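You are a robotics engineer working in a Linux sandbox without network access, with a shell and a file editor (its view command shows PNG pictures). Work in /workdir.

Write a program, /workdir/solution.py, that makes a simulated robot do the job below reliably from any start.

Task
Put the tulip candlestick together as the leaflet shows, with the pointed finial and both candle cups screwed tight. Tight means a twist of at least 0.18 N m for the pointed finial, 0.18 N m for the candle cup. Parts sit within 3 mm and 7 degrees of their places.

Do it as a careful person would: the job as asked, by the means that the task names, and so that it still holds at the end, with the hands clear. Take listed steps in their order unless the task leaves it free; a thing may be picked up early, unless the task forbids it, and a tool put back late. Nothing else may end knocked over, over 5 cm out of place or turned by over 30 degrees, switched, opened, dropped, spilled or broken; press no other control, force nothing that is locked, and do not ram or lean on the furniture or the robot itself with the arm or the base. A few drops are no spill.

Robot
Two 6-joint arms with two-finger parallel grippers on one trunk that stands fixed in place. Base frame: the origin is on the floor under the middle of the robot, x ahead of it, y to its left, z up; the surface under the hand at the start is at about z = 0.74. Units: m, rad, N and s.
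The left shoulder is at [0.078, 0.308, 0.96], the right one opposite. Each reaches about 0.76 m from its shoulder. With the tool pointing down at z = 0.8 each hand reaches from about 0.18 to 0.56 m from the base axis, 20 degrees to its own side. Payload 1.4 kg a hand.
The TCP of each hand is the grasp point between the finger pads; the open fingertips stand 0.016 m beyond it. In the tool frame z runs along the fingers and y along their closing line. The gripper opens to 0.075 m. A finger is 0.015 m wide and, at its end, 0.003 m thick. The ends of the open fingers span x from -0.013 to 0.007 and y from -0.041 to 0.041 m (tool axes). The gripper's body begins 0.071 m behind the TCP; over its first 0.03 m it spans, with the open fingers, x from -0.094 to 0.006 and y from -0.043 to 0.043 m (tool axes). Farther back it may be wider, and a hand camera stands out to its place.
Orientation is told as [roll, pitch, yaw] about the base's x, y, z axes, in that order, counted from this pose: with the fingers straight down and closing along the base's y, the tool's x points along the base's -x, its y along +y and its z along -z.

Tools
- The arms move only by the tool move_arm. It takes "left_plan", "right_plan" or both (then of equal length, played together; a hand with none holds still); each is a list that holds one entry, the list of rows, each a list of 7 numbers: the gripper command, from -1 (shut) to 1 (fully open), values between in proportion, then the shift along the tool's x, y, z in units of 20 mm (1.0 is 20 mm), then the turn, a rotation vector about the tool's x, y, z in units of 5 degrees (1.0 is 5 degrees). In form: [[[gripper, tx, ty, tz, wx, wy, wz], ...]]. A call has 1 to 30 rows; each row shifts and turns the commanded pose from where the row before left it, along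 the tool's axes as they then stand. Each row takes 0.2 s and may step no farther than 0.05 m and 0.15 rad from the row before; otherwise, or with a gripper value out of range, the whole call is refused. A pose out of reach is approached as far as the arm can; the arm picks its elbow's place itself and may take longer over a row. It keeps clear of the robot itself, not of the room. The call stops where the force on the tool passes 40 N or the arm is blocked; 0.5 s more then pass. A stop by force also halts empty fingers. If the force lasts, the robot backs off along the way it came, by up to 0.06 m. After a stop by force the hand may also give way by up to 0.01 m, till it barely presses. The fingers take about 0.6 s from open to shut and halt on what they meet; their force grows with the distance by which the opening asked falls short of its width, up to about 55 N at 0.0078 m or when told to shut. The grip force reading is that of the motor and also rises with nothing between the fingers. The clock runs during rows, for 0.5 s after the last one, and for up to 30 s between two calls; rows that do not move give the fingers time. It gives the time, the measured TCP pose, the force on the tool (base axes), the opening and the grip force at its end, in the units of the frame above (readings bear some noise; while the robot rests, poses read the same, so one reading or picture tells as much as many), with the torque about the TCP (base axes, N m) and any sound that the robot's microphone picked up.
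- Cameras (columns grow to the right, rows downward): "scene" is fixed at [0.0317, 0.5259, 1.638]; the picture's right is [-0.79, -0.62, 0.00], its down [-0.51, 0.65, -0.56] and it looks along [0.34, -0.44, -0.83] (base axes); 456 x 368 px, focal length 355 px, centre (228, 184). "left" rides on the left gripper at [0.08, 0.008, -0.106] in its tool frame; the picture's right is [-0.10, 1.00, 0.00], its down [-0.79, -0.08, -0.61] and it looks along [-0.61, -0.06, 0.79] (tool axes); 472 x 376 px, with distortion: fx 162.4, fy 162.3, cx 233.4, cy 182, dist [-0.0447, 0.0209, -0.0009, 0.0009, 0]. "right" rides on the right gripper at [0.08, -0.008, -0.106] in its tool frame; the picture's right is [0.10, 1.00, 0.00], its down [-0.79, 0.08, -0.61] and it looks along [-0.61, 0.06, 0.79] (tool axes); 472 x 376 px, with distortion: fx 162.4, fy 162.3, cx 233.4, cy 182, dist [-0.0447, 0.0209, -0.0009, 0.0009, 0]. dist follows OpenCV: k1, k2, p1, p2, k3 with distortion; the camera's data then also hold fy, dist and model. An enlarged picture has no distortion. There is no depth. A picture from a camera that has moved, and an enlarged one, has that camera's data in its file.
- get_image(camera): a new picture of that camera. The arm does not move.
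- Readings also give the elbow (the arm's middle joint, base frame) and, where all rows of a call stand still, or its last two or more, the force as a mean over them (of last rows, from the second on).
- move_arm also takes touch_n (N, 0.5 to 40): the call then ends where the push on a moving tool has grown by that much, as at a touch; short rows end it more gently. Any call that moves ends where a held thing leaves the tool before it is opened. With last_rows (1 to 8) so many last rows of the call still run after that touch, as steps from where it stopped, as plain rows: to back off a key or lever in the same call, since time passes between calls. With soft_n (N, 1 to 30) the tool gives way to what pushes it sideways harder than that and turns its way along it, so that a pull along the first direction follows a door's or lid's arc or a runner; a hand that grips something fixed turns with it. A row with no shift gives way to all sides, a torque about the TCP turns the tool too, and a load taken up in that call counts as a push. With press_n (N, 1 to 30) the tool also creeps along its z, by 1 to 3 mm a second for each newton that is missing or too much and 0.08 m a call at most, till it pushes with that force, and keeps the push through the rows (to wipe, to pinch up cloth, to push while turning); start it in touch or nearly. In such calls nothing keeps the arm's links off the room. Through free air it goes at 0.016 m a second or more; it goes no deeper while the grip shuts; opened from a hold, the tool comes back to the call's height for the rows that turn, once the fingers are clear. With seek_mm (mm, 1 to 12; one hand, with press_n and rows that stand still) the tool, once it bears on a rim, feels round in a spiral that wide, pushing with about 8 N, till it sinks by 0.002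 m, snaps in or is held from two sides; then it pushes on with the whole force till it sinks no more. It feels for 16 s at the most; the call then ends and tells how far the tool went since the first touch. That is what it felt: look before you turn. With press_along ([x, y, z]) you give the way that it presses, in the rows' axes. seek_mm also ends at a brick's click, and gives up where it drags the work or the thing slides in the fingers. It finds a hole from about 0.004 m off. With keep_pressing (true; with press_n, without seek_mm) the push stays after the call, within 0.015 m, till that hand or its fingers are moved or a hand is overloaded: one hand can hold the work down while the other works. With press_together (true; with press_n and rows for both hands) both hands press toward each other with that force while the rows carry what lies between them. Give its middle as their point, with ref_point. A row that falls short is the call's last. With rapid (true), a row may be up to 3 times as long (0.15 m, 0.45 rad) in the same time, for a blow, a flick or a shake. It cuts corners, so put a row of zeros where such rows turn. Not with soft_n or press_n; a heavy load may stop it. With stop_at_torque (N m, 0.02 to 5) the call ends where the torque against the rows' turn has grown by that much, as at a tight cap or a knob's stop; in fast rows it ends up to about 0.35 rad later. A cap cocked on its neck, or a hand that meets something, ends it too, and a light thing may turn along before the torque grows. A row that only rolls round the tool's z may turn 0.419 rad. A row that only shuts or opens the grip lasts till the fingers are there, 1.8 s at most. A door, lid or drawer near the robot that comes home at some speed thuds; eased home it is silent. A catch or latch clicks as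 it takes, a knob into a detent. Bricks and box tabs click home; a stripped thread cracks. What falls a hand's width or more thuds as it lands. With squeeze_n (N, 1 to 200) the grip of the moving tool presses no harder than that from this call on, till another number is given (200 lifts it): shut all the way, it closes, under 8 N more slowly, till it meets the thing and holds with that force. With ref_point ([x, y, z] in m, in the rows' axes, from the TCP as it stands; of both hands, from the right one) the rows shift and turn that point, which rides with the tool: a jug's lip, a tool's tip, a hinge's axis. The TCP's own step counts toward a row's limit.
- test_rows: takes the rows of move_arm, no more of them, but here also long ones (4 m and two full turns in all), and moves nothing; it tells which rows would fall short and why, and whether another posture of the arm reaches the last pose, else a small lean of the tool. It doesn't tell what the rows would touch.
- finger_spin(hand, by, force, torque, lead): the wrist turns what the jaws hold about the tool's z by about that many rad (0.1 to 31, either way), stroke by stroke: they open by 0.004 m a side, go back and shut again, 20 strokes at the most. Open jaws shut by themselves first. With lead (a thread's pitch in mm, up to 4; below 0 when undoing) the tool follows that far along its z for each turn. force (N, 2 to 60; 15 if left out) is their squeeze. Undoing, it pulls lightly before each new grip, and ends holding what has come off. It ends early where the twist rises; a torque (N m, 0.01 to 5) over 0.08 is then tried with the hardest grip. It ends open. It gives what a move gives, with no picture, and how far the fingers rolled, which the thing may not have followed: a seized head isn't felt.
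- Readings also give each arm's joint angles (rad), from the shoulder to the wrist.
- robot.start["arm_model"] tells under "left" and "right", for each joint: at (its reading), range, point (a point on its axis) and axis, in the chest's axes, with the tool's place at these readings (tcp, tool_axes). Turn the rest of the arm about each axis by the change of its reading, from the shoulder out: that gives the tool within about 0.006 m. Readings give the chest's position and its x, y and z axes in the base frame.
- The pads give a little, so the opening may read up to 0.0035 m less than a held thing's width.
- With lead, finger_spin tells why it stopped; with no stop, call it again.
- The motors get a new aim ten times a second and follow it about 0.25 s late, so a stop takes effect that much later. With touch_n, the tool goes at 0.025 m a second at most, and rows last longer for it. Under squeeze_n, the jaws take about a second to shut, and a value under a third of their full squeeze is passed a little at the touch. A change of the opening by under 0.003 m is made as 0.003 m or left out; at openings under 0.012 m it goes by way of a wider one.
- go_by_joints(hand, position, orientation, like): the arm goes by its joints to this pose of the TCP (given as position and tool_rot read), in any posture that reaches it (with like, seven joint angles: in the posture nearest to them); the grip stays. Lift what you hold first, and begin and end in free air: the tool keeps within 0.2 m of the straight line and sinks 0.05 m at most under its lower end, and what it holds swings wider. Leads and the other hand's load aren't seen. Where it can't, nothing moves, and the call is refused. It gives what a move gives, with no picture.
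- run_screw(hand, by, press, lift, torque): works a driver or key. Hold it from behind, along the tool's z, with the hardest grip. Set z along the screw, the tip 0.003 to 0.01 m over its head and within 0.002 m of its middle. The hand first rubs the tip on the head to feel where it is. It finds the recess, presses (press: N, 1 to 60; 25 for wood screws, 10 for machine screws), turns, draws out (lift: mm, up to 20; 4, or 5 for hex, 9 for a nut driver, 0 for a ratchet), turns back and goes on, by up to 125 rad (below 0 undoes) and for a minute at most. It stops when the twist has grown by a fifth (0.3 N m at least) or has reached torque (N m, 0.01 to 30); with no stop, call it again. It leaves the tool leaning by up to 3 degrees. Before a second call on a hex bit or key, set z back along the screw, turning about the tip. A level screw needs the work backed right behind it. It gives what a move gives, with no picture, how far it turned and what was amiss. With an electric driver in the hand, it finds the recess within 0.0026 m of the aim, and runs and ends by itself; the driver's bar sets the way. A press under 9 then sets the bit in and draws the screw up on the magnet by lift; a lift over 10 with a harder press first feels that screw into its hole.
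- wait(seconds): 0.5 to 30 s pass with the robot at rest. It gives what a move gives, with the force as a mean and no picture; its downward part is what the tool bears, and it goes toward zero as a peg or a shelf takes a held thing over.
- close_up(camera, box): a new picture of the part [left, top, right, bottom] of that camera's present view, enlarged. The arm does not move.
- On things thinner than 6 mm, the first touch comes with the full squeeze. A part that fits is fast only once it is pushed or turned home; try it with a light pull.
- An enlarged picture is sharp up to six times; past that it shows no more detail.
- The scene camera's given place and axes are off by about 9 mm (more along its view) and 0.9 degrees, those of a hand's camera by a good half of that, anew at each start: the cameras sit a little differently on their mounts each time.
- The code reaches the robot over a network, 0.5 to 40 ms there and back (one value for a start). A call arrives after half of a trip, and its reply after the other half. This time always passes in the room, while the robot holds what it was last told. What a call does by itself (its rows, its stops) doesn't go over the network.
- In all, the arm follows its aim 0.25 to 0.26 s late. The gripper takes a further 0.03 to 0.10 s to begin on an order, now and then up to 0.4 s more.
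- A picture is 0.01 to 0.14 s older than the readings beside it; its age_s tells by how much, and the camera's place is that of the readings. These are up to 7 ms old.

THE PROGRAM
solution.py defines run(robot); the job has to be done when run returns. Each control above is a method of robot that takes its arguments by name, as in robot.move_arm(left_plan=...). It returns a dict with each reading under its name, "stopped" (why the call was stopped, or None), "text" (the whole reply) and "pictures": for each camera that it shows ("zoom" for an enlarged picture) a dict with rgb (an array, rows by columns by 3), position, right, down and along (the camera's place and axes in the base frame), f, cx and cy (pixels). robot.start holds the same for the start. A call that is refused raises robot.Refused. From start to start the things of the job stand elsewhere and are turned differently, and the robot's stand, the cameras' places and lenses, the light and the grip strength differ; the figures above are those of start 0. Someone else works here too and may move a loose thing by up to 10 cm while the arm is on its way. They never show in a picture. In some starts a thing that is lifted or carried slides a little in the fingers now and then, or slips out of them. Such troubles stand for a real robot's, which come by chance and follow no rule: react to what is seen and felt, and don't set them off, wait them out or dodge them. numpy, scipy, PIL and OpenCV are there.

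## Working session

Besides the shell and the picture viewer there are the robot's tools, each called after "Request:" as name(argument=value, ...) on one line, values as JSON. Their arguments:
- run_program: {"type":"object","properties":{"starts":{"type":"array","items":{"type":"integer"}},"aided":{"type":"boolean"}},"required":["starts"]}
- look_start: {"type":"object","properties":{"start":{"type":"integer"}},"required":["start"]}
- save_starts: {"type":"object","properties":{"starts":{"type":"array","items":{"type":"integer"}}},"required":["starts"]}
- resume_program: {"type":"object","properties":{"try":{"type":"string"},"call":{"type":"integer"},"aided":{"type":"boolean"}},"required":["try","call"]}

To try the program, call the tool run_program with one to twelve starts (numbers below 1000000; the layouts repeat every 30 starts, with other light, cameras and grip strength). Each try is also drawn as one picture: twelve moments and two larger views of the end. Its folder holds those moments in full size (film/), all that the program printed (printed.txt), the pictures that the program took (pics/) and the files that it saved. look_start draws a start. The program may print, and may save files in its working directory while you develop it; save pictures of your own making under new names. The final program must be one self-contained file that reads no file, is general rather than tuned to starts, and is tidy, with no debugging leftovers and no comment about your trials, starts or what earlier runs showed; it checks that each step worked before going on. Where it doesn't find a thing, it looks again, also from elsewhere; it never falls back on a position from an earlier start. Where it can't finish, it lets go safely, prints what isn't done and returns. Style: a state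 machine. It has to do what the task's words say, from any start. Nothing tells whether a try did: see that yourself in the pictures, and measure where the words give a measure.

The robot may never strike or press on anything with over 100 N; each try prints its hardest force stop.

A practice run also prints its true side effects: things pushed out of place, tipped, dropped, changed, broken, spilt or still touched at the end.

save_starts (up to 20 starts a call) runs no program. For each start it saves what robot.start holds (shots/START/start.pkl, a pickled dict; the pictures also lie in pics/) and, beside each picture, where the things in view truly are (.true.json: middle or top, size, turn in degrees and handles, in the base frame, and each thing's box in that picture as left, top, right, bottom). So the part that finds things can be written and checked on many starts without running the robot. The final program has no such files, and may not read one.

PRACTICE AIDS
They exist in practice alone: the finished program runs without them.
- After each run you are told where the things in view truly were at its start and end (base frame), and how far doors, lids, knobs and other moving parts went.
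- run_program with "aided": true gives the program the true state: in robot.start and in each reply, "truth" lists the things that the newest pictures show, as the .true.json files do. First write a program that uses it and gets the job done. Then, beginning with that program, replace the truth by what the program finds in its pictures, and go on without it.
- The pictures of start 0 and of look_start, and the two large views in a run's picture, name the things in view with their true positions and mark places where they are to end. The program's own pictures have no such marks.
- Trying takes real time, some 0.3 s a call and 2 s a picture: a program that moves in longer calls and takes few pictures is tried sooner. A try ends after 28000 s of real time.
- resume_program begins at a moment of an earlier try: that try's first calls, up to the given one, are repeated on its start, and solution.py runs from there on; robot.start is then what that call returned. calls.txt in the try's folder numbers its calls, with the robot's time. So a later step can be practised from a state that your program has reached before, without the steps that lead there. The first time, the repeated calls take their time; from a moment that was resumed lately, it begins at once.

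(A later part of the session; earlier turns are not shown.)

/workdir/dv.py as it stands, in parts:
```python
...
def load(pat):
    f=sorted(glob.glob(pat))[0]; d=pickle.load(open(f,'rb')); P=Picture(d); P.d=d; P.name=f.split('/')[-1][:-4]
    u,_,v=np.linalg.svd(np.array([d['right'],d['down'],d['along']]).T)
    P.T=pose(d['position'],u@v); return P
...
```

```bash
cd /workdir; cat src/b_parts.py; cat src/c_vision.py
```

```text
# ---------------------------------------------------------------- the candlestick (sizes in mm)

@dataclass(eq=False)
class Kind:
    name: str
    shape: Shape
    colour: str
    side: str = 'left'      # the hand on whose side it lies
    width: float = 0        # between the fingers
    grip_z: float = 0       # height on the part at which the pads take it
    grip_depth: float = 8   # how far beyond the TCP that point lies
    squeeze: float = 20     # N
    clear: float = 0        # height over its seat from which it is clear of the candlestick
    entry: float = 0        # height over its seat at which the close fit begins
    thread: float = 0       # height over its seat that is left to screw down
    round: bool = True

    def __post_init__(self):
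        corners = self.shape.corners()
        self.height = corners[:, 2].max()
        self.radius = np.hypot(*corners[:, :2].T).max()
        self.middle = self.height / 2 * UP
        self.size = np.linalg.norm(corners - self.middle, axis=1).max()


STEM = turned((0, 1.3), (72, 1.3), (72, 7.3), (62, 12.1), (60.5, 12), (50, 18.2), (40, 21.8), (17.8, 24.3), (17.8, 25.3),
              (17.1, 27), (7.8, 27), (7.8, 94), (0, 94), lines=(4,), spacing=1.5) + stud(106.3, 120.7)
KEY = Shape.of(Block(oblong(12.7, 9.2, 94) + oblong(12.7, 9.2, 102.7) + oblong(10.2, 6.5, 106.3), spacing=0.5))
HUB = Shape.of(Block(oblong(33, 28, 0) + oblong(33, 28, 14), drawn=[(UP, oblong(14.4, 10.4, 14))]))
BOSS = turned((0, 0), (10.5, 0), (12, 1.5), (12, 12.5), (10.5, 14), (0, 14)) + stud(14, 36)
SPAN = 85

FOOT = Kind('foot', STEM, 'brass', width=15.8, grip_z=72, grip_depth=4, squeeze=200)
BALL = Kind('ball', turned((10.3, 0), (15.9, 0), (20.4, 4.2), (23.3, 9.2), (24.9, 15.2), (25.8, 20.3), (26.4, 21),
                           (25.8, 21.7), (24.9, 26.8), (23.3, 32.8), (20.4, 37.8), (15.9, 42), (10.3, 42), (8.5, 39.5),
                           (8.5, 2.5)),
            'red', width=51, grip_z=21, grip_depth=7, clear=93, entry=79)
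COLLAR = Kind('collar', turned((10.3, 0), (15.5, 0), (16, 1.2), (16, 3.8), (14.6, 6), (15.3, 9), (16, 12), (15.3, 15),
                               (14.6, 18), (16, 19.8), (16, 24), (10.4, 24), (8.5, 21.5), (8.5, 2.5)),
              'brass', width=31, grip_z=15, clear=51, entry=37)
ARM = Kind('arm', HUB + rod(16.5, 74) + rod(-16.5, -74) + BOSS.at(SPAN) + BOSS.at(-SPAN),
           'brass', width=28, grip_z=9, grip_depth=9, squeeze=40, clear=27, entry=12.5, round=False)
FINIAL = Kind('finial', turned((3.3, 0), (13, 0), (13, 15), (15, 20), (15, 28), (9.9, 35.8), (2, 44), (0, 44), (0, 16),
                               (2.9, 16), (2.9, 1)),
              'brass', width=29, grip_z=24, grip_depth=6, clear=12.7, entry=12.7, thread=6)
DISH = Kind('drip dish', turned((3.4, 0), (19.5, 0), (29, 7.3), (29, 16), (26, 16), (25, 7.5), (3.4, 7.5)),
            'red', width=57, grip_z=11.5, grip_depth=7, clear=22, entry=22)
CUP = Kind('candle cup', turned((3.3, 0), (11.5, 0), (11.9, 14), (19, 14.9), (20.5, 16.3), (20.5, 18), (15.5, 18.5),
                                (15.6, 32), (13.9, 40), (10.9, 40), (9.5, 38), (9.5, 21), (0, 21), (0, 18), (2.9, 18),
                                (2.9, 1)),
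           'brass', 'right', width=30.6, grip_z=29, clear=14.5, entry=14.5, thread=6)
CANDLE = Kind('candle', turned((0, 0), (8.5, 0), (9, 1.3), (9, 58), (4, 64), (0, 64)),
              'white', 'right', width=17, grip_z=40, grip_depth=6, squeeze=12, clear=19, entry=19)
SHADE = Kind('shade', turned((17, 0), (20, 0), (19.8, 20.5), (20.7, 21.4), (26.2, 33), (29.5, 41.3), (30, 49),
                             (27.8, 57.7), (25.4, 68), (24.7, 76.7), (26, 85.4), (29.3, 91.7), (27, 92), (22.3, 77),
                             (27, 50), (16.5, 22), (16.5, 1)),
             'red', 'right', width=57, grip_z=47, grip_depth=4, clear=72, entry=22)


@dataclass(eq=False)
class Step:
    kind: Kind
    x: float
    z: float

    @property
    def seat(self):
        return pose(np.array([self.x, 0, self.z]) * MM)


STEPS = [Step(BALL, 0, 28), Step(COLLAR, 0, 70), Step(ARM, 0, 94), Step(FINIAL, 0, 108)] + [
    Step(kind, x, z) for kind, z in ((DISH, 108), (CUP, 115.5), (CANDLE, 136.5), (SHADE, 133.5)) for x in (SPAN, -SPAN)]


# ---------------------------------------------------------------- vision

class Picture:
    """A picture without distortion, with its colour gradients."""
    OPPONENT = np.array([[0.33, 0.34, 0.33], [1.0, -1.0, 0.0], [0.5, 0.5, -1.0]], np.float32)

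    def __init__(self, data, balance=(1, 1, 1)):
        self.f, self.centre = data['f'], np.array([data['cx'], data['cy']]) - 0.5
        rgb = np.asarray(data['rgb'])
        if data.get('dist') is not None:
            lens = np.array([[self.f, 0, self.centre[0]], [0, data['fy'], self.centre[1]], [0, 0, 1]])
            plain = lens.copy()
            plain[1, 1] = self.f
            rgb = cv2.undistort(rgb, lens, np.array(data['dist'], float), None, plain)
        self.rgb = rgb.astype(np.float32) * np.array(balance, np.float32)
        self.size = np.array(rgb.shape[1::-1])
        colour = cv2.GaussianBlur(self.rgb @ self.OPPONENT.T, (0, 0), 0.9)
        self.gx = cv2.Sobel(colour, cv2.CV_32F, 1, 0, scale=0.125)
        self.gy = cv2.Sobel(colour, cv2.CV_32F, 0, 1, scale=0.125)
        self.maps = self.masks = None

    def project(self, points):
        return points[..., :2] / np.maximum(points[..., 2:], 1e-3) * self.f + self.centre

    def inside(self, uv, margin=3):
        return ((uv > margin) & (uv < self.size - 1 - margin)).all(-1)

    @staticmethod
    def sample(image, uv):
        uv = uv.astype(np.float32)
        return cv2.remap(image, uv[..., 0], uv[..., 1], cv2.INTER_LINEAR)

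    def mask(self, colour):
        if self.masks is None:
            hue, sat, value = cv2.split(cv2.cvtColor(cv2.GaussianBlur(self.rgb, (0, 0), 0.8), cv2.COLOR_RGB2HSV))
            hue = (hue + 90) % 360 - 90
            self.masks = {name: found.astype(np.float32) for name, found in dict(
                brass=(hue > 25) & (hue < 68) & (value > 25) & ((sat > 0.47) | (sat > 0.3) & (value > 200)),
                red=(hue > -60) & (value > 20) & ((hue < 5) & (sat > 0.1) | (hue < 18) & (sat > 0.4)),
                white=(sat < 0.12) & (value > 80),
                green=(hue > 85) & (hue < 200) & (sat > 0.07) & (value > 35)).items()}
        return self.masks[colour]

    def edges_across(self, uv, normal, reach):
        """For each point the strongest edges along its normal: offsets in pixels and qualities from 0 to 1."""
        steps = np.arange(-reach - 1, reach + 2)
        where = uv[:, None] + steps[None, :, None] * normal[:, None]
        gx, gy = self.sample(self.gx, where), self.sample(self.gy, where)
        nx, ny = normal[:, None, None, 0], normal[:, None, None, 1]
        across, along = np.linalg.norm(gx * nx + gy * ny, axis=2), np.linalg.norm(gy * nx - gx * ny, axis=2)
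        before, here, after = across[:, :-2], across[:, 1:-1], across[:, 2:]
        strength = np.where((here >= before) & (here > after), here - 2 * along[:, 1:-1], 0).clip(0)
        offset = steps[1:-1] + (0.5 * (after - before) / np.maximum(2 * here - before - after, 1e-6)).clip(-1, 1)
        best = np.argsort(-strength, axis=1)[:, :4]
        strength = np.take_along_axis(strength, best, 1)
        return np.take_along_axis(offset, best, 1), strength ** 2 / (strength ** 2 + 9)

    def edge_maps(self):
        """At half size, for eight directions: how much more of an edge there is than round about."""
        if self.maps is None:
            maps = []
            for angle in np.arange(8) * np.pi / 8:
                c, s = np.float32(np.cos(angle)), np.float32(np.sin(angle))
                strength = (np.linalg.norm(self.gx * c + self.gy * s, axis=2)
                            - 1.5 * np.linalg.norm(self.gy * c - self.gx * s, axis=2)).clip(0)
                quality = cv2.GaussianBlur(cv2.dilate(strength ** 2 / (strength ** 2 + 16), np.ones((3, 3))), (0, 0), 1.2)
                maps.append((quality - 0.7 * cv2.blur(quality, (17, 17)))[::2, ::2])
            self.maps = np.array(maps)
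        return self.maps


class Rigid:
    """Something whose pose a fit may change, with its uncertainty in mm and degrees."""

    def __init__(self, T, side=1e-3, up=1e-3, tilt=1e-3, yaw=1e-3):
        self.T = T
        self.loosen(side, up, tilt, yaw)

    def loosen(self, side=1e-3, up=1e-3, tilt=1e-3, yaw=1e-3):
        self.weight = 1 / np.array([side * MM, side * MM, up * MM, tilt * DEG, tilt * DEG, yaw * DEG]) ** 2
        return self


class Body(Rigid):
    def __init__(self, shape, T, *spread):
        super().__init__(T, *spread)
        self.shape, self.support, self.count = shape, 0.0, 0

    def solids(self):
        return self.shape.placed(self.T)


class View(Rigid):
    """Pictures from one camera pose, widest first. `gripper` is the camera's own hand in its frame."""

    def __init__(self, T, pictures, gripper):
        super().__init__(T)
        self.pictures, self.gripper = pictures, gripper

    def pixels(self, picture, points):
        return picture.project(apply(inv(self.T), points))

    def rays(self, picture, uv):
        return unit(np.column_stack([(uv - picture.centre) / picture.f, np.ones(len(uv))]) @ self.T[:3, :3].T)

    def sight(self, solids, screens, pictures):
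        """Per picture the visible edge points, their pixels and normals, and how far they move per metre."""
        eye, axes = self.T[:3, 3], self.T[:3, :3]
        rows = solids.outline(eye)
        local = (rows[:, :3] - eye) @ axes
        screens = solids + screens + self.gripper.placed(self.T)
        left = local[:, 2] > 0.02
        for picture in pictures[::-1]:
            uv = picture.project(local)
            inside = left & picture.inside(uv)
            left &= ~inside
            stride = np.maximum(1, np.round(2.5 * local[:, 2] / (picture.f * rows[:, 9])))
            use = np.flatnonzero(inside & (np.arange(len(rows)) % stride == 0))
            probe = rows[use, :3] + 0.15 * MM * rows[use, 6:9] + 0.3 * MM * unit(eye - rows[use, :3])
            use = use[~screens.hides(probe, eye)]
            if len(use) > 2:
                plane = np.cross(local[use], rows[use, 3:6] @ axes)
                plane /= np.maximum(np.linalg.norm(plane[:, :2], axis=1, keepdims=True), 1e-12)
                yield picture, rows[use, :3], uv[use], plane[:, :2], plane * picture.f / local[use, 2:] @ axes.T

    def slide(self, solids, reach, screens=Shape(), level=0):
        """The sideways shift, up to `reach`, that lays the outline best on the picture, and its score."""
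        for picture, points, uv, normal, _ in self.sight(solids, screens, [self.pictures[level]]):
            depth = apply(inv(self.T), points.mean(0))[2]
            n = int(min(60, reach * picture.f / depth / 2)) + 1
            maps = np.pad(picture.edge_maps(), ((0, 0), (n, n + 1), (n, n + 1)))
            bins = np.round(np.arctan2(normal[:, 1], normal[:, 0]) / np.pi * 8).astype(int) % 8
            total = np.zeros((2 * n + 1, 2 * n + 1), np.float32)
            for b, (u, v) in zip(bins, np.round(uv / 2).astype(int)):
                total += maps[b, v:v + 2 * n + 1, u:u + 2 * n + 1]
            v, u = np.unravel_index(total.argmax(), total.shape)
            return self.T[:3, :2] @ (np.array([u, v]) - n) * 2 * depth / picture.f, total.max() / (len(uv) + 10)
        return np.zeros(3), 0.0

    def cover(self, picture, solids):
        image = np.zeros(picture.size[::-1], np.uint8)
        for solid, place in solids:
            uv = self.pixels(picture, apply(place, solid.corners)).clip(-5000, 5000)
            cv2.fillConvexPoly(image, cv2.convexHull(uv.round().astype(np.int32)), 1)
        return image

    def colour_match(self, solids, colour):
        """How much more the colour fills the shape than its surroundings, and the share of it in view."""
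        picture = self.pictures[0]
        shape, free = self.cover(picture, solids), self.cover(picture, self.gripper.placed(self.T)) == 0
        inner = (shape > 0) & free
        outer = (cv2.dilate(shape, np.ones((13, 13))) > cv2.dilate(shape, np.ones((5, 5)))) & free
        if inner.sum() < 10 or outer.sum() < 10:
            return 0.0, 0.0
        framed = picture.inside(self.pixels(picture, solids.corners()), 0).mean()
        mask = picture.mask(colour)
        return mask[inner].mean() - mask[outer].mean(), framed * inner.sum() / shape.sum()


def fit(bodies, views, screens=Shape(), passes=((10, 1), (5, 1), (8, 9), (4, 9), (3, 9))):
    """Moves bodies and views, each within its uncertainty, until the edges agree with the pictures.

    A pass is the search range in pixels and the number of each view's pictures that it uses.
    """
    items = bodies + views
    weight = np.concatenate([item.weight for item in items])
    total = np.zeros(len(weight))
    for reach, levels in passes:
        centres = [body.T[:3, 3] for body in bodies] + [bodies[0].T[:3, 3]] * len(views)
        found = []
        for (b, body), (v, view) in itertools.product(enumerate(bodies), enumerate(views, len(bodies))):
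            others = sum((other.solids() for other in bodies if other is not body), screens)
            for picture, points, uv, normal, pull in view.sight(body.solids(), others, view.pictures[:levels]):
                J = np.zeros((len(uv), len(weight)))
                for k, sign in ((b, 1), (v, -1)):
                    J[:, 6 * k:6 * k + 6] = sign * np.hstack([pull, np.cross(points - centres[k], pull)])
                found.append((J, *picture.edges_across(uv, normal, reach), np.full(len(uv), b)))
        if not found:
            continue
        J, offset, quality, owner = [np.concatenate(column) for column in zip(*found)]
        step = np.zeros(len(weight))
        for width in np.geomspace(reach / 2, max(0.7, reach / 6), 8):
            miss = offset - (J @ step)[:, None]
            like = quality * np.exp(-0.5 * (miss / width) ** 2)
            like /= (like.sum(1, keepdims=True) + 0.3) * 8 * width ** 2
            step += np.linalg.solve((J.T * like.sum(1)) @ J + np.diag(weight),
                                    J.T @ (like * miss).sum(1) - weight * (total + step))
        total += step
        for item, change, centre in zip(items, step.reshape(-1, 6), centres):
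            item.T = moved(item.T, change, centre)
        agreement = (quality * np.exp(-0.5 * (offset - (J @ step)[:, None]) ** 2)).max(1)
        for b, body in enumerate(bodies):
            body.count = (owner == b).sum()
            body.support = agreement[owner == b].sum() / (body.count + 5)
    return bodies[0]


def best_fit(shape, starts, spread, view, reach, screens=Shape()):
    """The best of the fits that begin at the given poses, each first slid sideways."""
    results = []
    for T in starts:
        shift, score = view.slide(shape.placed(T), reach, screens)
        results.append((score, pose(shift) @ T))
    results.sort(key=lambda result: -result[0])
    return max((fit([Body(shape, T, *spread)], [view], screens) for _, T in results[:3]), key=lambda body: body.support)
```

```bash
cd /workdir; cat kin.py; cat lib.py; cat exp.py; cat truth.py
```

```text
import numpy as np
from scipy.spatial.transform import Rotation as Rot
R0=np.diag([-1.,1.,-1.])
def rv(v): return Rot.from_rotvec(v).as_matrix()
def tool_R(rpy): return Rot.from_euler('xyz',rpy).as_matrix()@R0
class Kin:
    def __init__(s,start,side):
        m=start['arm_model'][side]
        s.idx=[0,1,3,4,5,6]
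        s.at=np.array(m['at'])[s.idx]; s.rng=np.array(m['range'])[s.idx]
        C=np.array(start['chest axes']).T; c=np.array(start['chest position'])
        s.pt=np.array(m['point'])[s.idx]@C.T+c; s.ax=np.array(m['axis'])[s.idx]@C.T
        s.ax/=np.linalg.norm(s.ax,axis=1)[:,None]
        s.p0=C@np.array(m['tcp'])+c
        u,_,v=np.linalg.svd(C@np.array(m['tool_axes']).T); s.R0=u@v
    def fk(s,q,jac=False):
        R=np.eye(3);t=np.zeros(3);A=[];P=[]
        for i in range(6):
            A.append(R@s.ax[i]);P.append(R@s.pt[i]+t)
            Ri=rv(s.ax[i]*(q[i]-s.at[i]))
            t=t+R@(s.pt[i]-Ri@s.pt[i]);R=R@Ri
        p=R@s.p0+t
        if jac:
            A=np.array(A);P=np.array(P)
            return p,R@s.R0,np.vstack([np.cross(A,p-P).T,A.T]),P
        return p,R@s.R0
    def ik(s,p,R,q=None):
        q=s.at.copy() if q is None else q.copy()
        for _ in range(60):
            pp,RR,J,_=s.fk(q,True)
            e=np.r_[p-pp,Rot.from_matrix(R@RR.T).as_rotvec()]
            if np.abs(e).max()<1e-5: break
            d=np.linalg.solve(J.T@J+1e-4*np.eye(6),J.T@e)
            q=np.clip(q+d*min(1,0.3/np.abs(d).max()),s.rng[:,0],s.rng[:,1])
        return q,np.linalg.norm(e[:3])+0.1*np.linalg.norm(e[3:])
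if __name__=='__main__':
    import pickle
    np.set_printoptions(precision=3,suppress=True,linewidth=160)
    st=pickle.load(open('shots/0/start.pkl','rb'))
    for side,sg in(('left',1),('right',-1)):
        K=Kin(st,side)
        print(K.fk(K.at),tool_R(st[side+'_tool_rot']))
        print(K.fk(np.zeros(6),True))
    K=Kin(st,'left')
    for z in (0.76,0.86,0.9,0.95,1.0):
        for pitch in (0,-15,-30,-45):
          out=[]
          for yaw in (0,60,90):
            rr=[r for r in np.arange(0.1,0.75,0.01) if K.ik(np.array([0.06+r,0.3,z]),tool_R([0,np.radians(pitch),np.radians(yaw)]))[1]<1e-3]
            out.append((round(rr[0],2),round(rr[-1],2)) if rr else None)
          print(z,pitch,[tuple(map(float,o)) if o else o for o in out])
import numpy as np, pickle, time, os, sys
from scipy.spatial.transform import Rotation as Rot
from PIL import Image
from kin import *
np.set_printoptions(precision=4,suppress=True,linewidth=170)
def logR(R): return Rot.from_matrix(R).as_rotvec()
def down(yaw=0,pitch=0):
    "yaw, pitch in degrees; pitch>0: fingers lean forward"
    return tool_R([0,-np.radians(pitch),np.radians(yaw)])
class Bot:
    def __init__(s,robot,start=None):
        s.r=robot; s.last=robot.start; s.n=0
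        st=start or robot.start
        if 'arm_model' not in st: st=pickle.load(open('/workdir/shots/0/start.pkl','rb'))
        s.K={h:Kin(st,h) for h in('left','right')}
        s.cmd={}; s.g={}
        for h in s.K: s.sync(h); s.g[h]=1.0
        s.truth={}
        s.note(robot.start)
    def note(s,r):
        if 'left_position' in r: s.last=r
        if 'truth' in r: s.tr=r['truth']
        return r
    def pose(s,h): return np.array(s.last[h+'_position']),tool_R(s.last[h+'_tool_rot'])
    def q(s,h): return np.array(s.last[h+'_joint angles'])[[0,1,3,4,5,6]]
    def sync(s,h): s.cmd[h]=s.pose(h)
    def rows(s,h,poses,g):
        p,R=s.cmd[h];out=[]
        for p2,R2 in poses:
            out.append([g]+list(R.T@(p2-p)/0.02)+list(logR(R.T@R2)/np.radians(5)))
            p,R=p2,R2
        return [[float(x) for x in r] for r in out]
    def play(s,h,poses,g=None,**k):
        if g is not None: s.g[h]=g
        r=None
        for i in range(0,len(poses),30):
            ch=poses[i:i+30]
            r=s.note(s.r.move_arm(**{h+'_plan':[s.rows(h,ch,s.g[h])]},**k))
            s.cmd[h]=ch[-1]
            if r['stopped']:
                print('STOP',h,r['stopped']); s.sync(h); break
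        return r
    def line(s,h,p,R=None,step=0.03,turn=0.12,frm=None):
        p0,Ra=frm or s.cmd[h]
        R=Ra if R is None else R; p=np.array(p,float)
        w=logR(Ra.T@R)
        n=max(1,int(np.ceil(max(np.linalg.norm(p-p0)/step,np.linalg.norm(w)/turn))))
        return [(p0+(p-p0)*k/n,Ra@rv(w*k/n)) for k in range(1,n+1)]
    def go(s,h,p,R=None,g=None,step=0.03,hold=0,**k):
        L=s.line(h,p,R,step); return s.play(h,L+[L[-1]]*hold,g,**k)
    def grip(s,h,g,n=1,**k): return s.play(h,[s.cmd[h]]*n,g,**k)
    def show(s,h,tag=''):
        r=s.last;p,R=s.pose(h)
        print(tag,h,'t',r['t'],'p',p,'err mm',((p-s.cmd[h][0])*1e3).round(1),'deg',np.degrees(logR(R@s.cmd[h][1].T)).round(1),'F',r[h+'_wrist_force'],'M',r[h+'_moment'],'gap',r[h+'_finger_gap'],r[h+'_grasp_force'],r['stopped'] or '')
    def save(s,p,cam,name,r):
        s.n+=1
        d=dict(p);d['cam']=cam;d['read']={k:v for k,v in s.last.items() if k not in('pictures','text','truth')};d['truth']=r.get('truth');d['cmd']=dict(s.cmd)
        fn=f'v{s.n:03d}_{cam}_{name}'
        pickle.dump(d,open(fn+'.pkl','wb'));Image.fromarray(p['rgb']).save(fn+'.png')
        return d
    def pic(s,cam,name=''):
        r=s.note(s.r.get_image(camera=cam));return s.save(r['pictures'][cam],cam,name,r)
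    def zoom(s,cam,u,v,z,name=''):
        W,H=(456,368) if cam=='scene' else (472,376)
        w,hh=W/z/2,H/z/2
        u=np.clip(u,w,W-w);v=np.clip(v,hh,H-hh)
        r=s.note(s.r.close_up(camera=cam,box=[float(u-w),float(v-hh),float(u+w),float(v+hh)]))
        return s.save(r['pictures']['zoom'],cam,name,r)
def proj(p,X):
    X=np.atleast_2d(X)-p['position']
    c=X@np.array([p['right'],p['down'],p['along']]).T
    x=c[:,:2]/c[:,2:]
    if 'dist' in p:
        r2=(x**2).sum(1,keepdims=True);x=x*(1+p['dist'][0]*r2+p['dist'][1]*r2*r2)
    return x*p['f']+[p['cx'],p['cy']]
def rpy(R): return [float(x) for x in Rot.from_matrix(R@R0).as_euler('xyz')]
def gbj(b,h,p,R):
    r=b.note(b.r.go_by_joints(hand=h,position=[float(x) for x in p],orientation=rpy(R)))
    b.cmd[h]=(np.array(p,float),R); return r
def extra(r):
    return [l for l in r['text'].split('\n') if not l.startswith(('t:','left_','right_','chest ')) ]
def tolog():
    sys.stdout=open('log.txt','w',buffering=1)
def settle(b,h,p=None,R=None,amp=0.025,n=10,g=None):
    K=b.K[h]
    p=b.cmd[h][0] if p is None else np.array(p,float); R=b.cmd[h][1] if R is None else R
    q0,e=K.ik(p,R,b.q(h)); one=np.array([0.6,1,-1,1,1,1])
    pb,Rb=K.fk(q0); L=b.line(h,p,R)
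    for k in range(n):
        pp,RR=K.fk(q0+one*amp*(1-k/n)*(-1)**k); L.append((p+pp-pb,RR@Rb.T@R))
    return b.play(h,L+[(p,R)],g)
def gap(w): return float(np.clip(w/0.075*2-1,-1,1))
def tr(b,name,cams=('left','right','scene'),near=None):
    for cam in cams:
        r=b.note(b.r.get_image(camera=cam))
        c=[t for t in r['truth'] if t['name'].endswith(name)]
        if near is not None: c=[t for t in c if np.linalg.norm(np.array(t['centre'])[:2]-np.array(near)[:2])<0.05]
        if c: return min(c,key=lambda t:np.linalg.norm(np.array(t['centre'])-near)) if near is not None else c[0]
def ts(t): return None if t is None else (t['name'].split()[-1],t['centre'],t.get('yaw'),t.get('tilt'))
def bearing(h,p): return np.degrees(np.arctan2(p[1]-(0.3 if h=='left' else -0.3),p[0]-0.06))
import sys; sys.path.insert(0,'/workdir')
from lib import *
def pick(b,h,name,R,dz,near=None,sq=25):
    t=tr(b,name,('scene',h),near); c=np.array(t['centre']); p=c+[0,0,dz]
    b.g[h]=1
    gbj(b,h,[p[0],p[1],0.9],R); b.go(h,p+[0,0,0.03]); b.go(h,p,step=0.015); settle(b,h)
    b.grip(h,-1,squeeze_n=sq); b.show(h,'grip '+name)
    b.go(h,[p[0],p[1],0.92],step=0.02,hold=1); b.show(h,'up')
def align(b,h,name,goal,n=4):
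    for i in range(n):
        t=tr(b,name,(h,)); e=np.array(goal)-t['centre']; print('  align',ts(t),(e*1e3).round(1)); b.show(h,'   ')
        if np.abs(e[:2]).max()<0.0006 and abs(e[2])<0.003: break
        settle(b,h,b.cmd[h][0]+e)
def lower(b,h,name,d,step=0.004,**k):
    b.go(h,b.cmd[h][0]-[0,0,d],step=step,hold=2,**k); b.show(h,'low'); print('    ',ts(tr(b,name,(h,))),ts(tr(b,'foot',(h,))))
def release(b,h,name):
    b.grip(h,1); b.go(h,[*b.cmd[h][0][:2],0.94]); print('rel',ts(tr(b,name,(h,'scene'))),ts(tr(b,'foot',(h,'scene'))))
import json, numpy as np, pickle
def truth(s):
    T={}
    for c in ['scene','left','right']:
        for t in json.load(open(f'/workdir/shots/{s}/pics/000_{c}.true.json'))['things']:
            T[(t['name'],tuple(t['centre']))]=t
    return list(T.values())
if __name__=='__main__':
  for s in range(30):
    T=truth(s)
    st=pickle.load(open(f'shots/{s}/start.pkl','rb'))
    p=st['pictures']['scene']
    print(s,'cam',p['position'],p['f'],p['rgb'].shape, 'L',st['left_position'],'R',st['right_position'], st['pictures']['left']['f'])
    print('   ',' | '.join(f"{t['name'].split()[-1]} {t['centre'][0]:.3f},{t['centre'][1]:.3f}"+(f" y{t.get('yaw')}" if t['name'].split()[-1] in('foot','arm','tray') else '') for t in sorted(T,key=lambda t:t['name'])))
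```

```bash
cd /workdir; cat fcal.py; echo -----; cat footcal.py; echo -----; cat t4.py; echo ----; cat dv.py; echo ----; cat gcal.py; cat mont.py; cat grid.py; python3 -c "
import pickle
st=pickle.load(open('shots/0/start.pkl','rb'))
print(st.keys()); print(st['arm_model']); print(st['text'])
for k,p in st['pictures'].items(): print(k,{a:(b if a!='rgb' else b.shape) for a,b in p.items()})
"; cat shots/0/pics/000_scene.true.json | head -c 2500
```

```text
from dv import *
from scipy.spatial import cKDTree
def toolT(read,h): return pose(read[h+'_position'],tool_R(read[h+'_tool_rot']))
def mcal(views,par,free,Ts,T0,sigs,iters=6,reach0=8,sd=2.0):
    "views: (pictures, build(par)->Shape, pose id, blockers)"
    par={k:v+1e-4*np.random.rand() for k,v in par.items()}; p0=dict(par); n=len(free); m=len(Ts)
    for it in range(iters):
        reach=max(3,int(round(reach0*(1-it/max(1,iters-2))))); N=n+6*m
        A=np.zeros((N,N));b=np.zeros(N);sups=[]; cache={}
        for G,build,k,bl in views:
            if build not in cache: cache[build]=(build(par),[build({**par,f:par[f]+1e-3}) for f in free])
            sh,alt=cache[build]
            S=seen_edges(sh,Ts[k],G,bl,most=5000)
            if not S: sups.append(0); continue
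            rows=np.vstack([s[1] for s in S]); pull=np.vstack([s[4] for s in S])
            F=[P.edges_across(uv,nm,reach) for P,_,uv,nm,_ in S]; off=np.vstack([f[0] for f in F]); st=np.vstack([f[1] for f in F])
            ql=st**2/(st**2+9); sups.append((ql*np.exp(-0.5*off**2)).max(1).mean())
            like=ql*np.exp(-0.5*(off/(reach/2))**2); like/=like.sum(1,keepdims=True)+0.2
            w=like.sum(1); d=(like*off).sum(1)/(w+1e-9); w=w/8
            J=np.zeros((len(rows),n+6)); eye=inv(Ts[k])[:3,3]
            for j,a in enumerate(alt):
                r2=a.outline(eye,5000); dist,i=cKDTree(r2[:,:3]).query(rows[:,:3])
                J[:,j]=np.where(dist<1e-5,((r2[i,:3]-rows[:,:3])*pull).sum(1)/1e-3,0)
            J[:,n:]=np.hstack([pull,np.cross(rows[:,:3],pull)])
            ix=np.r_[np.arange(n),n+6*k+np.arange(6)]
            A[np.ix_(ix,ix)]+=(J.T*w)@J; b[ix]+=J.T@(w*d)
        for k in range(m):
            ix=n+6*k+np.arange(6); ap=inv(Ts[k])@T0[k]; w=1/np.array(sigs[k])**2
            A[ix,ix]+=w; b[ix]+=w*np.r_[ap[:3,3],turn_of(ap[:3,:3])]
        ix=np.arange(n); A[ix,ix]+=1/sd**2; b[:n]+=np.array([p0[k]-par[k] for k in free])/sd**2
        C=np.linalg.inv(A); A[ix,ix]+=0.3
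        s=np.linalg.solve(A,b)
        for k,x in zip(free,s): par[k]+=x
        for k in range(m): Ts[k]=nudged(Ts[k],s[n+6*k:n+6*k+6])
    print({k:f'{par[k]:.2f}~{np.sqrt(C[i,i]):.2f}' for i,k in enumerate(free)}); print('support',np.round(sups,2))
    return par
FP=dict(xa0=3.5,xb0=-5,t0=2.5, z1=-8,xa1=4.5,xb1=-22,t1=7,tb1=6,i1=0.2,j1=0.3, z2=-55,xa2=7,xb2=-68,t2=24,tb2=10,i2=1.5,j2=1.5)
def finger(p,sg):
    r0=[(p['xa0'],0,16),(p['xb0'],0,16),(p['xa0'],p['t0'],16),(p['xb0'],p['t0'],16)]
    r1=[(p['xa1'],p['i1'],p['z1']),(p['xb1'],p['j1'],p['z1']),(p['xa1'],p['t1'],p['z1']),(p['xb1'],p['tb1'],p['z1'])]
    r2=[(p['xa2'],p['i2'],p['z2']),(p['xb2'],p['j2'],p['z2']),(p['xa2'],p['t2'],p['z2']),(p['xb2'],p['tb2'],p['z2'])]
    return [Block(np.array(a)*[1,sg,1],creases=False,spacing=sp) for a,sp in ((r0+r1,0.5),(r1+r2,1.5))]
def fingers(p,gap): return Shape(*[(b,pose([0,sg*gap/2,0])) for sg in (1,-1) for b in finger(p,sg)])
if __name__=='__main__':
    from gcal import locate
    views=[];Ts=[];T0=[];sigs=[]
    def bld(gap): return lambda p: fingers(p,gap)
    for st in (0,17):
        for h in ('left','right'):
            for i,f in enumerate(sorted(glob.glob(f'runs/015_start{st}/*_{h}_gap*z.pkl'))):
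                P=load(f); rd=P.d['read']; g=rd[h+'_finger_gap']
                if i==0:
                    T=inv(P.T)@toolT(rd,h); T0.append(T); sigs.append([.003]*3+[.006]*3)
                    Ts.append(locate(fingers(FP,g),T,[P],sigs[-1],30,depths=(-.005,0,.005)))
                if g>0.02: views.append(([P],bld(g),len(Ts)-1,None))
    own=len(views)
    for st in (0,17):
        for f in sorted(glob.glob(f'runs/015_start{st}/*grip*z.pkl')):
            P=load(f); rd=P.d['read']; o=P.d['cam']; h='left' if o=='right' else 'right'; g=rd[h+'_finger_gap']
            k=(0 if st==0 else 2)+(o=='right'); bl=Shape(*fingers(FP,rd[o+'_finger_gap']).placed(Ts[k]))
            T=inv(P.T)@toolT(rd,h); sg=[.015]*3+[.05]*3
            T2=locate(fingers(FP,g),T,[P],sg,90,depths=(-.02,-.01,0,.01,.02),bl=bl)
            if fit(fingers(FP,g),T2,[P],sg,bl,reaches=(3,))[1]>0.3:
                T0.append(T);Ts.append(T2);sigs.append(sg);views.append(([P],bld(g),len(Ts)-1,bl))
    par=mcal(views,FP,[k for k in FP if k!='z2'],Ts,T0,sigs,iters=10,reach0=10,sd=3)
    print({k:round(float(v),1) for k,v in par.items()})
    for k in range(4): d=inv(T0[k])@Ts[k]; print(d[:3,3]*1e3,np.degrees(turn_of(d[:3,:3])))
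    sheet([overlay(G[0],[(b(par),Ts[k])],1 if i<own else 2,blockers=bl) for i,(G,b,k,bl) in enumerate(views) if i in (0,2,3,9,own,own+1,own+2,own+3,own+4)],'tmp/a.png')
-----
from fcal import mcal,toolT
from dv import *
from gcal import locate
import models as M
from models import *
def mount(run,h):
    P=load(f'{run}/*_{h}_gap75z.pkl'); rd=P.d['read']; T=inv(P.T)@toolT(rd,h)
    return locate(fingers(rd[h+'_finger_gap']),T,[P],[.004]*3+[.006]*3,45,depths=(-.008,0,.008))
def blk(Tm,rd,h): return Shape(*fingers(rd[h+'_finger_gap']+0*.001).placed(Tm),(PALM,Tm))
PAR=dict(z1=6,r2=62,z2=10.8,r3=60,z3=11.6,z4=20.5,z4b=16,z4c=23,r5=17.9,z5=25,z6=26.4,r7=16.7,z7=28,rs=7.9,zk=94,kx=12.8,ky=9,zt=102.5,tx=10.1,ty=6.7,zu=106.5,top=120)
def build(p):
    B=Lathe([(0,0),(72,0),(72,p['z1']),(p['r2'],p['z2']),(p['r3'],p['z3']),(50,p['z4b']),(40,p['z4']),(29,p['z4c']),(p['r5'],p['z5']),(p['r5'],p['z6']),(p['r7'],p['z7']),(p['rs'],p['z7']),(p['rs'],p['zk']),(0,p['zk'])],lines=(4,),spacing=2)
    K=Block(box(p['kx'],p['ky'],p['zk'])+box(p['kx'],p['ky'],p['zt'])+box(p['tx'],p['ty'],p['zu']),spacing=0.6)
    return Shape(B,K,stud(p['zu'],p['top']))
if __name__=='__main__':
    views=[];Ts=[];T0=[];sigs=[]
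    for st in (0,17):
        run=f'runs/015_start{st}'
        for h in ('left','right'):
            Tm=mount(run,h)
            for f in sorted(glob.glob(f'{run}/*_{h}_footz.pkl')):
                P=load(f); bl=blk(Tm,P.d['read'],h); T=inv(P.T)@truthpose(P,'foot',0.12); sg=[.015]*3+[.06,.06,.06]
                T2=locate(FOOT,T,[P],sg,70,depths=(-.015,0,.015),bl=bl)
                if fit(FOOT,T2,[P],sg,bl,reaches=(3,))[1]>0.3: T0.append(T);Ts.append(T2);sigs.append(sg);views.append(([P],build,len(Ts)-1,bl))
    print(len(views))
    par=mcal(views,PAR,[k for k in PAR if k!='top'],Ts,T0,sigs,iters=7,reach0=5,sd=1.5)
    print({k:round(float(v),1) for k,v in par.items()})
    sheet([overlay(G[0],[(b(par),Ts[k])],2,blockers=bl) for i,(G,b,k,bl) in enumerate(views) if i in (0,2,3,6,12,25)],'tmp/a.png')
-----
from dv import *
from kin import Kin
from fcal import toolT
from scipy.optimize import least_squares
O=pickle.load(open('tmp/obs.pkl','rb'))
def grav(K,q):
    p,R,J,P=K.fk(q,True); A=J[3:].T
    ms=[((P[1]+P[2])/2,1.5,2),((P[2]+P[3])/2,1.0,3),(P[4],0.5,4),(p-R[:,2]*0.1-R[:,0]*0.04,0.9,6)]
    t=np.zeros(6)
    for c,m,n in ms:
        for i in range(n): t[i]+=A[i]@np.cross(c-P[i],[0,0,-9.8*m])
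    return t
for st in (0,17):
  s0=pickle.load(open(f'shots/{st}/start.pkl','rb'))
  for h in ('left','right'):
    K=Kin(s0,h); L=[m for m in O if m['st']==st and m['h']==h and m['sup']>0.3]
    for m in L: m['q']=np.array(m['read'][h+'_joint angles'])[K.idx]; m['g']=grav(K,m['q'])
    def FK(q): return pose(*K.fk(q))
    def errs(x):
        out=[]
        for m in L:
            Tt=pose(x[13:16],turn(x[25:28]))@FK(m['q']+x[:6]+x[19:25]*m['g']+x[28:34]*(m['q']-K.at))@inv(FK(m['q']))@toolT(m['read'],h)@pose(x[16:19])
            Tw=pose([0,0,0.001])@m['Tw'] if m['name']=='foot' else m['Tw']
            Tp=inv(Tt@inv(nudged(m['Tm'],x[6:12])))@Tw
            if m['name']!='foot':
                d=inv(m['T'])@Tp; Tp=Tp@pose(axes=turn([0,0,-turn_of(d[:3,:3])[2]]))
            d=inv(m['T'])@Tp; out.append(np.r_[d[:3,3],turn_of(d[:3,:3])])
        return np.array(out)
    W=[np.linalg.cholesky(np.linalg.inv(np.linalg.inv(m['H'])+np.diag([.001]*3+[.005,.005,.02])**2)).T for m in L]
    sc=np.r_[[1e3]*3,[57.3]*3]; print(st,h)
    for tag,sl,sd in (('none',slice(0,0),0),('base',slice(13,16),.02),('tool',slice(16,19),.02),('grav',slice(19,25),.02),('baserot',slice(25,28),.03),('gain',slice(28,34),.03)):
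        S=np.full(34,1e-7); S[:6]=.05; S[6:9]=.0007; S[9:12]=.006; S[sl]=sd
        fr=S>1e-6
        def full(y): x=np.zeros(34); x[fr]=y*S[fr]; return x
        r=least_squares(lambda y:np.r_[np.hstack([w@e for w,e in zip(W,errs(full(y)))]),y],np.zeros(fr.sum())); x=full(r.x)
        print('  ',tag,round(r.cost),(np.sqrt((errs(x)**2).mean(0))*sc).round(1),'dq',np.degrees(x[:6]).round(1),(x[sl]*1e3).round(1))
----
import pickle,glob,sys
from vis import *
from kin import tool_R
from PIL import Image, ImageDraw
from grid import sheet
np.set_printoptions(precision=4,suppress=True,linewidth=170)
def load(pat):
    f=sorted(glob.glob(pat))[0]; d=pickle.load(open(f,'rb')); P=Picture(d); P.d=d; P.name=f.split('/')[-1][:-4]
    u,_,v=np.linalg.svd(np.array([d['right'],d['down'],d['along']]).T)
    P.T=pose(d['position'],u@v); return P
def overlay(P,items,s=2,crop=True,blockers=None,text=''):
    im=Image.fromarray(P.rgb).resize((P.rgb.shape[1]*s,P.rgb.shape[0]*s),Image.BICUBIC); d=ImageDraw.Draw(im); U=[]
    for k,(sh,T) in enumerate(items):
        for _,rows,uv,n,_ in seen_edges(sh,T,[P],blockers):
            for u,v in (uv+0.5)*s: d.rectangle([u-0.5,v-0.5,u+0.5,v+0.5],fill=[(0,255,255),(0,255,0),(255,0,255)][k%3])
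            U.append(uv)
    if crop and U:
        U=np.vstack(U)*s; im=im.crop((max(0,U[:,0].min()-25),max(0,U[:,1].min()-25),min(im.width,U[:,0].max()+25),min(im.height,U[:,1].max()+25)))
    ImageDraw.Draw(im).text((2,2),getattr(P,'name','')[:22]+' '+text,fill=(255,255,0))
    return im
def truthpose(P,name,h,pick=None):
    c=[t for t in P.d['truth'] if t['name'].endswith(name)]
    def off(t):
        uv=P.project(apply(inv(P.T),t['centre'])); return np.linalg.norm(uv-P.size/2)
    t=min(c,key=off)
    R=turn([0,0,np.radians(t['yaw'])])
    if t['tilt']>8:
        o='left' if P.d['cam']=='right' else 'right'
        z=-tool_R(P.d['read'][o+'_tool_rot'])[:,2]; ax=np.cross(UP,z); R=turn(unit(ax)*np.arcsin(np.linalg.norm(ax)))@R
    return pose(np.array(t['centre'])-R@[0,0,h/2],R)
----
from dv import *
from scipy.spatial import cKDTree
def gcal(build,par,V,Ts,sig,free,iters=5,reach0=5,blockers=None,sd=1.0,T0=None):
    "build(dict)->Shape"
    par={k:v+1e-4*np.random.rand() for k,v in par.items()}; p0=dict(par); T0=T0 or list(Ts); n=len(free)
    for it in range(iters):
        sh=build(par); alt=[build({**par,k:par[k]+1e-3}) for k in free]
        A=np.zeros((n,n));b=np.zeros(n);sups=[]; reach=reach0 if it<iters-2 else 3
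        for k,G in enumerate(V):
            bl=blockers[k] if blockers else None
            Ts[k],sup,_=fit(sh,Ts[k],G,sig,bl,reaches=(reach,),prior=T0[k]); sups.append(sup)
            S=seen_edges(sh,Ts[k],G,bl,most=5000)
            if not S: continue
            rows=np.vstack([s[1] for s in S]); pull=np.vstack([s[4] for s in S])
            F=[P.edges_across(uv,nm,reach) for P,_,uv,nm,_ in S]; off=np.vstack([f[0] for f in F]); st=np.vstack([f[1] for f in F])
            like=st**2/(st**2+9)*np.exp(-0.5*(off/(reach/2))**2); like/=like.sum(1,keepdims=True)+0.2
            w=like.sum(1); d=(like*off).sum(1)/(w+1e-9); w=w/8
            K=np.zeros((len(rows),n)); eye=inv(Ts[k])[:3,3]
            for j,a in enumerate(alt):
                r2=a.outline(eye,5000); dist,i=cKDTree(r2[:,:3]).query(rows[:,:3])
                K[:,j]=np.where(dist<1e-5,((r2[i,:3]-rows[:,:3])*pull).sum(1)/1e-3,0)
            J=np.hstack([pull,np.cross(rows[:,:3],pull)])
            H=(J.T*w)@J+np.diag(1/np.array(sig)**2); B=(K.T*w)@J; Hi=np.linalg.inv(H)
            A+=(K.T*w)@K-B@Hi@B.T; b+=K.T@(w*d)-B@Hi@(J.T@(w*d))
        st=np.linalg.solve(A+np.eye(n)*(1+1/sd**2),b+np.array([p0[k]-par[k] for k in free])/sd**2)
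        for k,s in zip(free,st): par[k]+=s
    C=np.linalg.inv(A+np.eye(n)/sd**2)
    print({k:f'{par[k]:.2f}~{np.sqrt(C[i,i]):.2f}' for i,k in enumerate(free)}); print('support',np.round(sups,2))
    return par
def locate(sh,T,G,sig,reach=60,yaws=(0,),depths=(-.01,0,.01),bl=None):
    best=None
    for y in yaws:
        for dz in depths:
            Tt=pose(unit(T[:3,3])*dz)@T@pose(axes=turn([0,0,y]))
            Tt,s=slide(sh,Tt,G[0],reach,bl); Tt,sup,_=fit(sh,Tt,G[:1],sig,bl,reaches=(8,5,3))
            if best is None or sup>best[0]: best=(sup,Tt)
    return fit(sh,best[1],G,sig,bl,reaches=(8,5,3),prior=T)[0]
import sys
from PIL import Image, ImageDraw
def mont(files, out, cols=3, scale=1.0, label=True):
    ims=[Image.open(f).convert('RGB') for f in files]
    w=int(max(i.width for i in ims)*scale); h=int(max(i.height for i in ims)*scale)
    rows=(len(ims)+cols-1)//cols
    M=Image.new('RGB',(w*cols,h*rows))
    for k,i in enumerate(ims):
        i=i.resize((int(i.width*scale),int(i.height*scale)),Image.LANCZOS)
        if label:
            ImageDraw.Draw(i).text((3,3),'/'.join(files[k].split('/')[-3:])[-48:],fill=(255,255,0))
        M.paste(i,((k%cols)*w,(k//cols)*h))
    M.save(out)
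if __name__=='__main__':
    mont(sys.argv[4:],sys.argv[1],int(sys.argv[2]),float(sys.argv[3]))
import cv2, numpy as np, sys, glob
from PIL import Image, ImageDraw
def crop(fn,box,s):
    im=Image.open(glob.glob(fn)[0]).convert('RGB').crop(box)
    a=np.asarray(im).astype(float)/255; im=Image.fromarray((a**0.75*255).astype(np.uint8))
    im=im.resize((im.width*s,im.height*s),Image.BICUBIC); d=ImageDraw.Draw(im)
    for x in range((box[0]+9)//10*10,box[2],10):
        for y in range((box[1]+9)//10*10,box[3],10):
            X,Y=(x-box[0])*s,(y-box[1])*s; d.ellipse([X-1,Y-1,X+1,Y+1],fill=(0,255,255))
        if x%20==0: d.text(((x-box[0])*s-8,0),str(x),fill=(255,255,255))
    for y in range((box[1]+19)//20*20,box[3],20): d.text((0,(y-box[1])*s-5),str(y),fill=(255,255,255))
    return im
def sheet(L,out,W=1900):
    x=y=h=0;P=[]
    for im in L:
        if x+im.width>W: x=0;y+=h;h=0
        P.append((x,y));x+=im.width;h=max(h,im.height)
    M=Image.new('RGB',(W,y+h))
    for im,p in zip(L,P): M.paste(im,p)
    M.save(out)
if __name__=='__main__':
    d='runs/008_start0/'
    sheet([crop(d+'v004*.png',(150,130,320,280),4),crop(d+'v010*.png',(180,145,300,245),5),crop(d+'v016*.png',(180,125,300,275),4),
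       crop(d+'v022*.png',(140,145,330,225),4),crop(d+'v036*.png',(170,45,320,200),4),crop(d+'v048*.png',(165,0,345,230),3),
       crop(d+'v029*.png',(0,90,410,265),3)],'tmp/a.png')
dict_keys(['stopped', 'text', 't', 'left_position', 'left_tool_rot', 'left_wrist_force', 'left_moment', 'left_finger_gap', 'left_grasp_force', 'left_joint angles', 'left_elbow', 'right_position', 'right_tool_rot', 'right_wrist_force', 'right_moment', 'right_finger_gap', 'right_grasp_force', 'right_joint angles', 'right_elbow', 'chest position', 'chest axes', 'pictures', 'arm_model'])
{'left': {'at': [-0.42551, 0.10332, 0.0, 1.79263, 1.24651, 1.58406, -0.42132], 'range': [[-2.58309, 3.01942], [-1.53589, 2.05949], [0.0, 0.0], [0.03491, 3.05433], [-1.53589, 1.53589], [0.03491, 3.10669], [-2.05949, 2.05949]], 'point': [[0.06, 0.3, -0.0409], [0.0782, 0.3082, 0.0], [0.0782, 0.3082, 0.0], [0.103, 0.3195, 0.2626], [0.3319, 0.4232, 0.2412], [0.3678, 0.4395, 0.1672], [0.3316, 0.4236, 0.1319]], 'axis': [[0.0, 0.0, -1.0], [-0.4128, 0.9108, 0.0], [0.0, 0.0, 0.0], [-0.4128, 0.9108, 0.0], [-0.4128, 0.9108, 0.0], [0.9108, 0.4128, -0.0008], [0.0062, -0.0118, 0.9999]], 'slides': [False, False, False, False, False, False, False], 'tcp': [0.2868, 0.425, 0.0012], 'tool_axes': [[-1.0, -0.0042, 0.0062], [-0.0041, 0.9999, 0.0118], [-0.0062, 0.0118, -0.9999]]}, 'right': {'at': [0.2323, 0.16249, 0.0, 1.71217, 1.25192, 1.56172, 0.23178], 'range': [[-2.58309, 3.01942], [-1.53589, 2.05949], [0.0, 0.0], [0.03491, 3.05433], [-1.53589, 1.53589], [0.03491, 3.10669], [-2.05949, 2.05949]], 'point': [[0.06, -0.3, -0.0409], [0.0795, -0.2954, 0.0], [0.0795, -0.2954, 0.0], [0.121, -0.2855, 0.2605], [0.366, -0.2276, 0.2445], [0.4055, -0.2183, 0.1711], [0.3675, -0.2269, 0.1352]], 'axis': [[0.0, 0.0, 1.0], [-0.2302, 0.9731, 0.0], [0.0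, 0.0, 0.0], [-0.2302, 0.9731, 0.0], [-0.2302, 0.9731, 0.0], [-0.973, -0.2302, -0.0151], [0.0126, 0.0123, -0.9998]], 'slides': [False, False, False, False, False, False, False], 'tcp': [0.3252, -0.2253, 0.0037], 'tool_axes': [[-0.9999, -0.0005, -0.0126], [-0.0006, 0.9999, 0.0123], [0.0126, 0.0123, -0.9998]]}}
t: 0.0
left_position: [0.2869, 0.4249, 0.9612]
left_tool_rot: [0.012, 0.007, 0.004]
left_wrist_force: [0.6, -0.1, 0.2]
left_moment: [0.01, 0.0, -0.03]
left_finger_gap: 0.0749
left_grasp_force: 0.0
left_joint angles: [-0.426, 0.103, 0.0, 1.792, 1.246, 1.585, -0.421]
left_elbow: [0.1028, 0.319, 1.223]
right_position: [0.3249, -0.2254, 0.9636]
right_tool_rot: [0.012, -0.012, 0.0]
right_wrist_force: [-0.3, 0.0, 0.0]
right_moment: [0.0, 0.04, -0.02]
right_finger_gap: 0.0749
right_grasp_force: 0.1
right_joint angles: [0.232, 0.162, 0.0, 1.712, 1.251, 1.562, 0.232]
right_elbow: [0.121, -0.286, 1.2212]
chest position: [0.0, 0.0001, 0.9599]
chest axes: [[1.0, -0.0004, 0.0], [0.0004, 1.0, 0.0], [0.0, 0.0, 1.0]]
scene {'position': array([0.0317, 0.5259, 1.638 ]), 'right': array([-0.7872, -0.6168,  0.    ]), 'down': array([-0.5121,  0.6536, -0.5573]), 'along': array([ 0.3437, -0.4387, -0.8303]), 'f': 355.4, 'cx': 228.0, 'cy': 184.0, 'age_s': 0.041, 'rgb': (368, 456, 3)}
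right {'position': array([ 0.2437, -0.2347,  1.0688]), 'right': array([-0.0987,  0.9951,  0.011 ]), 'down': array([0.7779, 0.0703, 0.6244]), 'along': array([ 0.6206,  0.0702, -0.781 ]), 'f': 162.4, 'cx': 233.4, 'cy': 182.0, 'fy': 162.3, 'dist': array([-0.0447,  0.0209, -0.0009,  0.0009,  0.    ]), 'model': 'radial', 'age_s': 0.046, 'rgb': (376, 472, 3)}
left {'position': array([0.2082, 0.4309, 1.0674]), 'right': array([0.093 , 0.9956, 0.0113]), 'down': array([ 0.7902, -0.0807,  0.6076]), 'along': array([ 0.6058, -0.0476, -0.7942]), 'f': 162.4, 'cx': 233.4, 'cy': 182.0, 'fy': 162.3, 'dist': array([-0.0447,  0.0209, -0.0009,  0.0009,  0.    ]), 'model': 'radial', 'age_s': 0.038, 'rgb': (376, 472, 3)}
{"time_s": 0.0, "things": [{"name": "candlestick foot", "centre": [0.457, 0.036, 0.8], "size": [0.144, 0.144, 0.12], "yaw": -79.0, "tilt": 0, "foot_top_z": [0.74, 0.86], "box": [193, 152, 239, 183]}, {"name": "red glass ball", "centre": [0.263, 0.465, 0.767], "size": [0.052, 0.049, 0.042], "yaw": -86.0, "tilt": 0, "foot_top_z": [0.746, 0.788], "box": [153, 316, 176, 340]}, {"name": "brass collar", "centre": [0.269, 0.386, 0.758], "size": [0.032, 0.03, 0.024], "yaw": -86.0, "tilt": 0, "foot_top_z": [0.746, 0.77], "box": [178, 294, 192, 309]}, {"name": "candlestick arm", "centre": [0.39, 0.297, 0.764], "size": [0.194, 0.028, 0.036], "yaw": 4.0, "tilt": 0, "foot_top_z": [0.746, 0.782], "box": [171, 240, 204, 269]}, {"name": "drip dish", "centre": [0.453, 0.479, 0.754], "size": [0.058, 0.058, 0.016], "yaw": -86.0, "tilt": 0, "foot_top_z": [0.746, 0.762], "box": [95, 275, 118, 297]}, {"name": "short candle", "centre": [0.373, -0.2, 0.778], "size": [0.018, 0.018, 0.064], "yaw": -89.0, "tilt": 0, "foot_top_z": [0.746, 0.81], "box": [277, 130, 284, 145]}, {"name": "tulip shade", "centre":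 [0.478, -0.198, 0.792], "size": [0.06, 0.057, 0.092], "yaw": -89.0, "tilt": 0, "foot_top_z": [0.746, 0.838], "box": [246, 104, 265, 134]}, {"name": "drip dish", "centre": [0.489, 0.397, 0.754], "size": [0.058, 0.058, 0.016], "yaw": -86.0, "tilt": 0, "foot_top_z": [0.746, 0.762]}, {"name": "short candle", "centre": [0.375, -0.311, 0.778], "size": [0.018, 0.018, 0.064], "yaw": -89.0, "tilt": 0, "foot_top_z": [0.746, 0.81], "box": [294, 110, 302, 126]}, {"name": "tulip shade", "centre": [0.48, -0.31, 0.792], "size": [0.06, 0.057, 0.092], "yaw": -89.0, "tilt": 0, "foot_top_z": [0.746, 0.838], "box": [264, 86, 283, 115]}, {"name": "pointed finial", "centre": [0.354, 0.392, 0.768], "size": [0.03, 0.03, 0.044], "yaw": -86.0, "tilt": 0, "foot_top_z": [0.746, 0.79], "box": [152, 275, 165, 289]}, {"name": "candle cup", "centre": [0.283, -0.201, 0.766], "size": [0.041, 0.041, 0.04], "yaw": -89.0, "tilt": 0, "foot_top_z": [0.746, 0.786], "box": [297, 145, 310, 159]}, {"name": "candle cup", "centre": [0.285, -0.313, 0.766], "size": [0.041, 0.041, 0.04], "yaw": -89.0, "tilt": 0, "foot_top_z": [0.746, 0.786], "box": [314, 125, 327, 138]}, {"name": "right candlestick tray", "centre": [0.394, -0.255, 0.747], "size": [0.28, 0.35, 0.014], "yaw": -89.0, "tilt": 0, "foot_top_z": [0.74, 0.754], "box": [220, 89, 347, 182]}, {"name": "left candlestick tray", "centre": [0.384, 0.385, 0.747], "size": [0.2
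```

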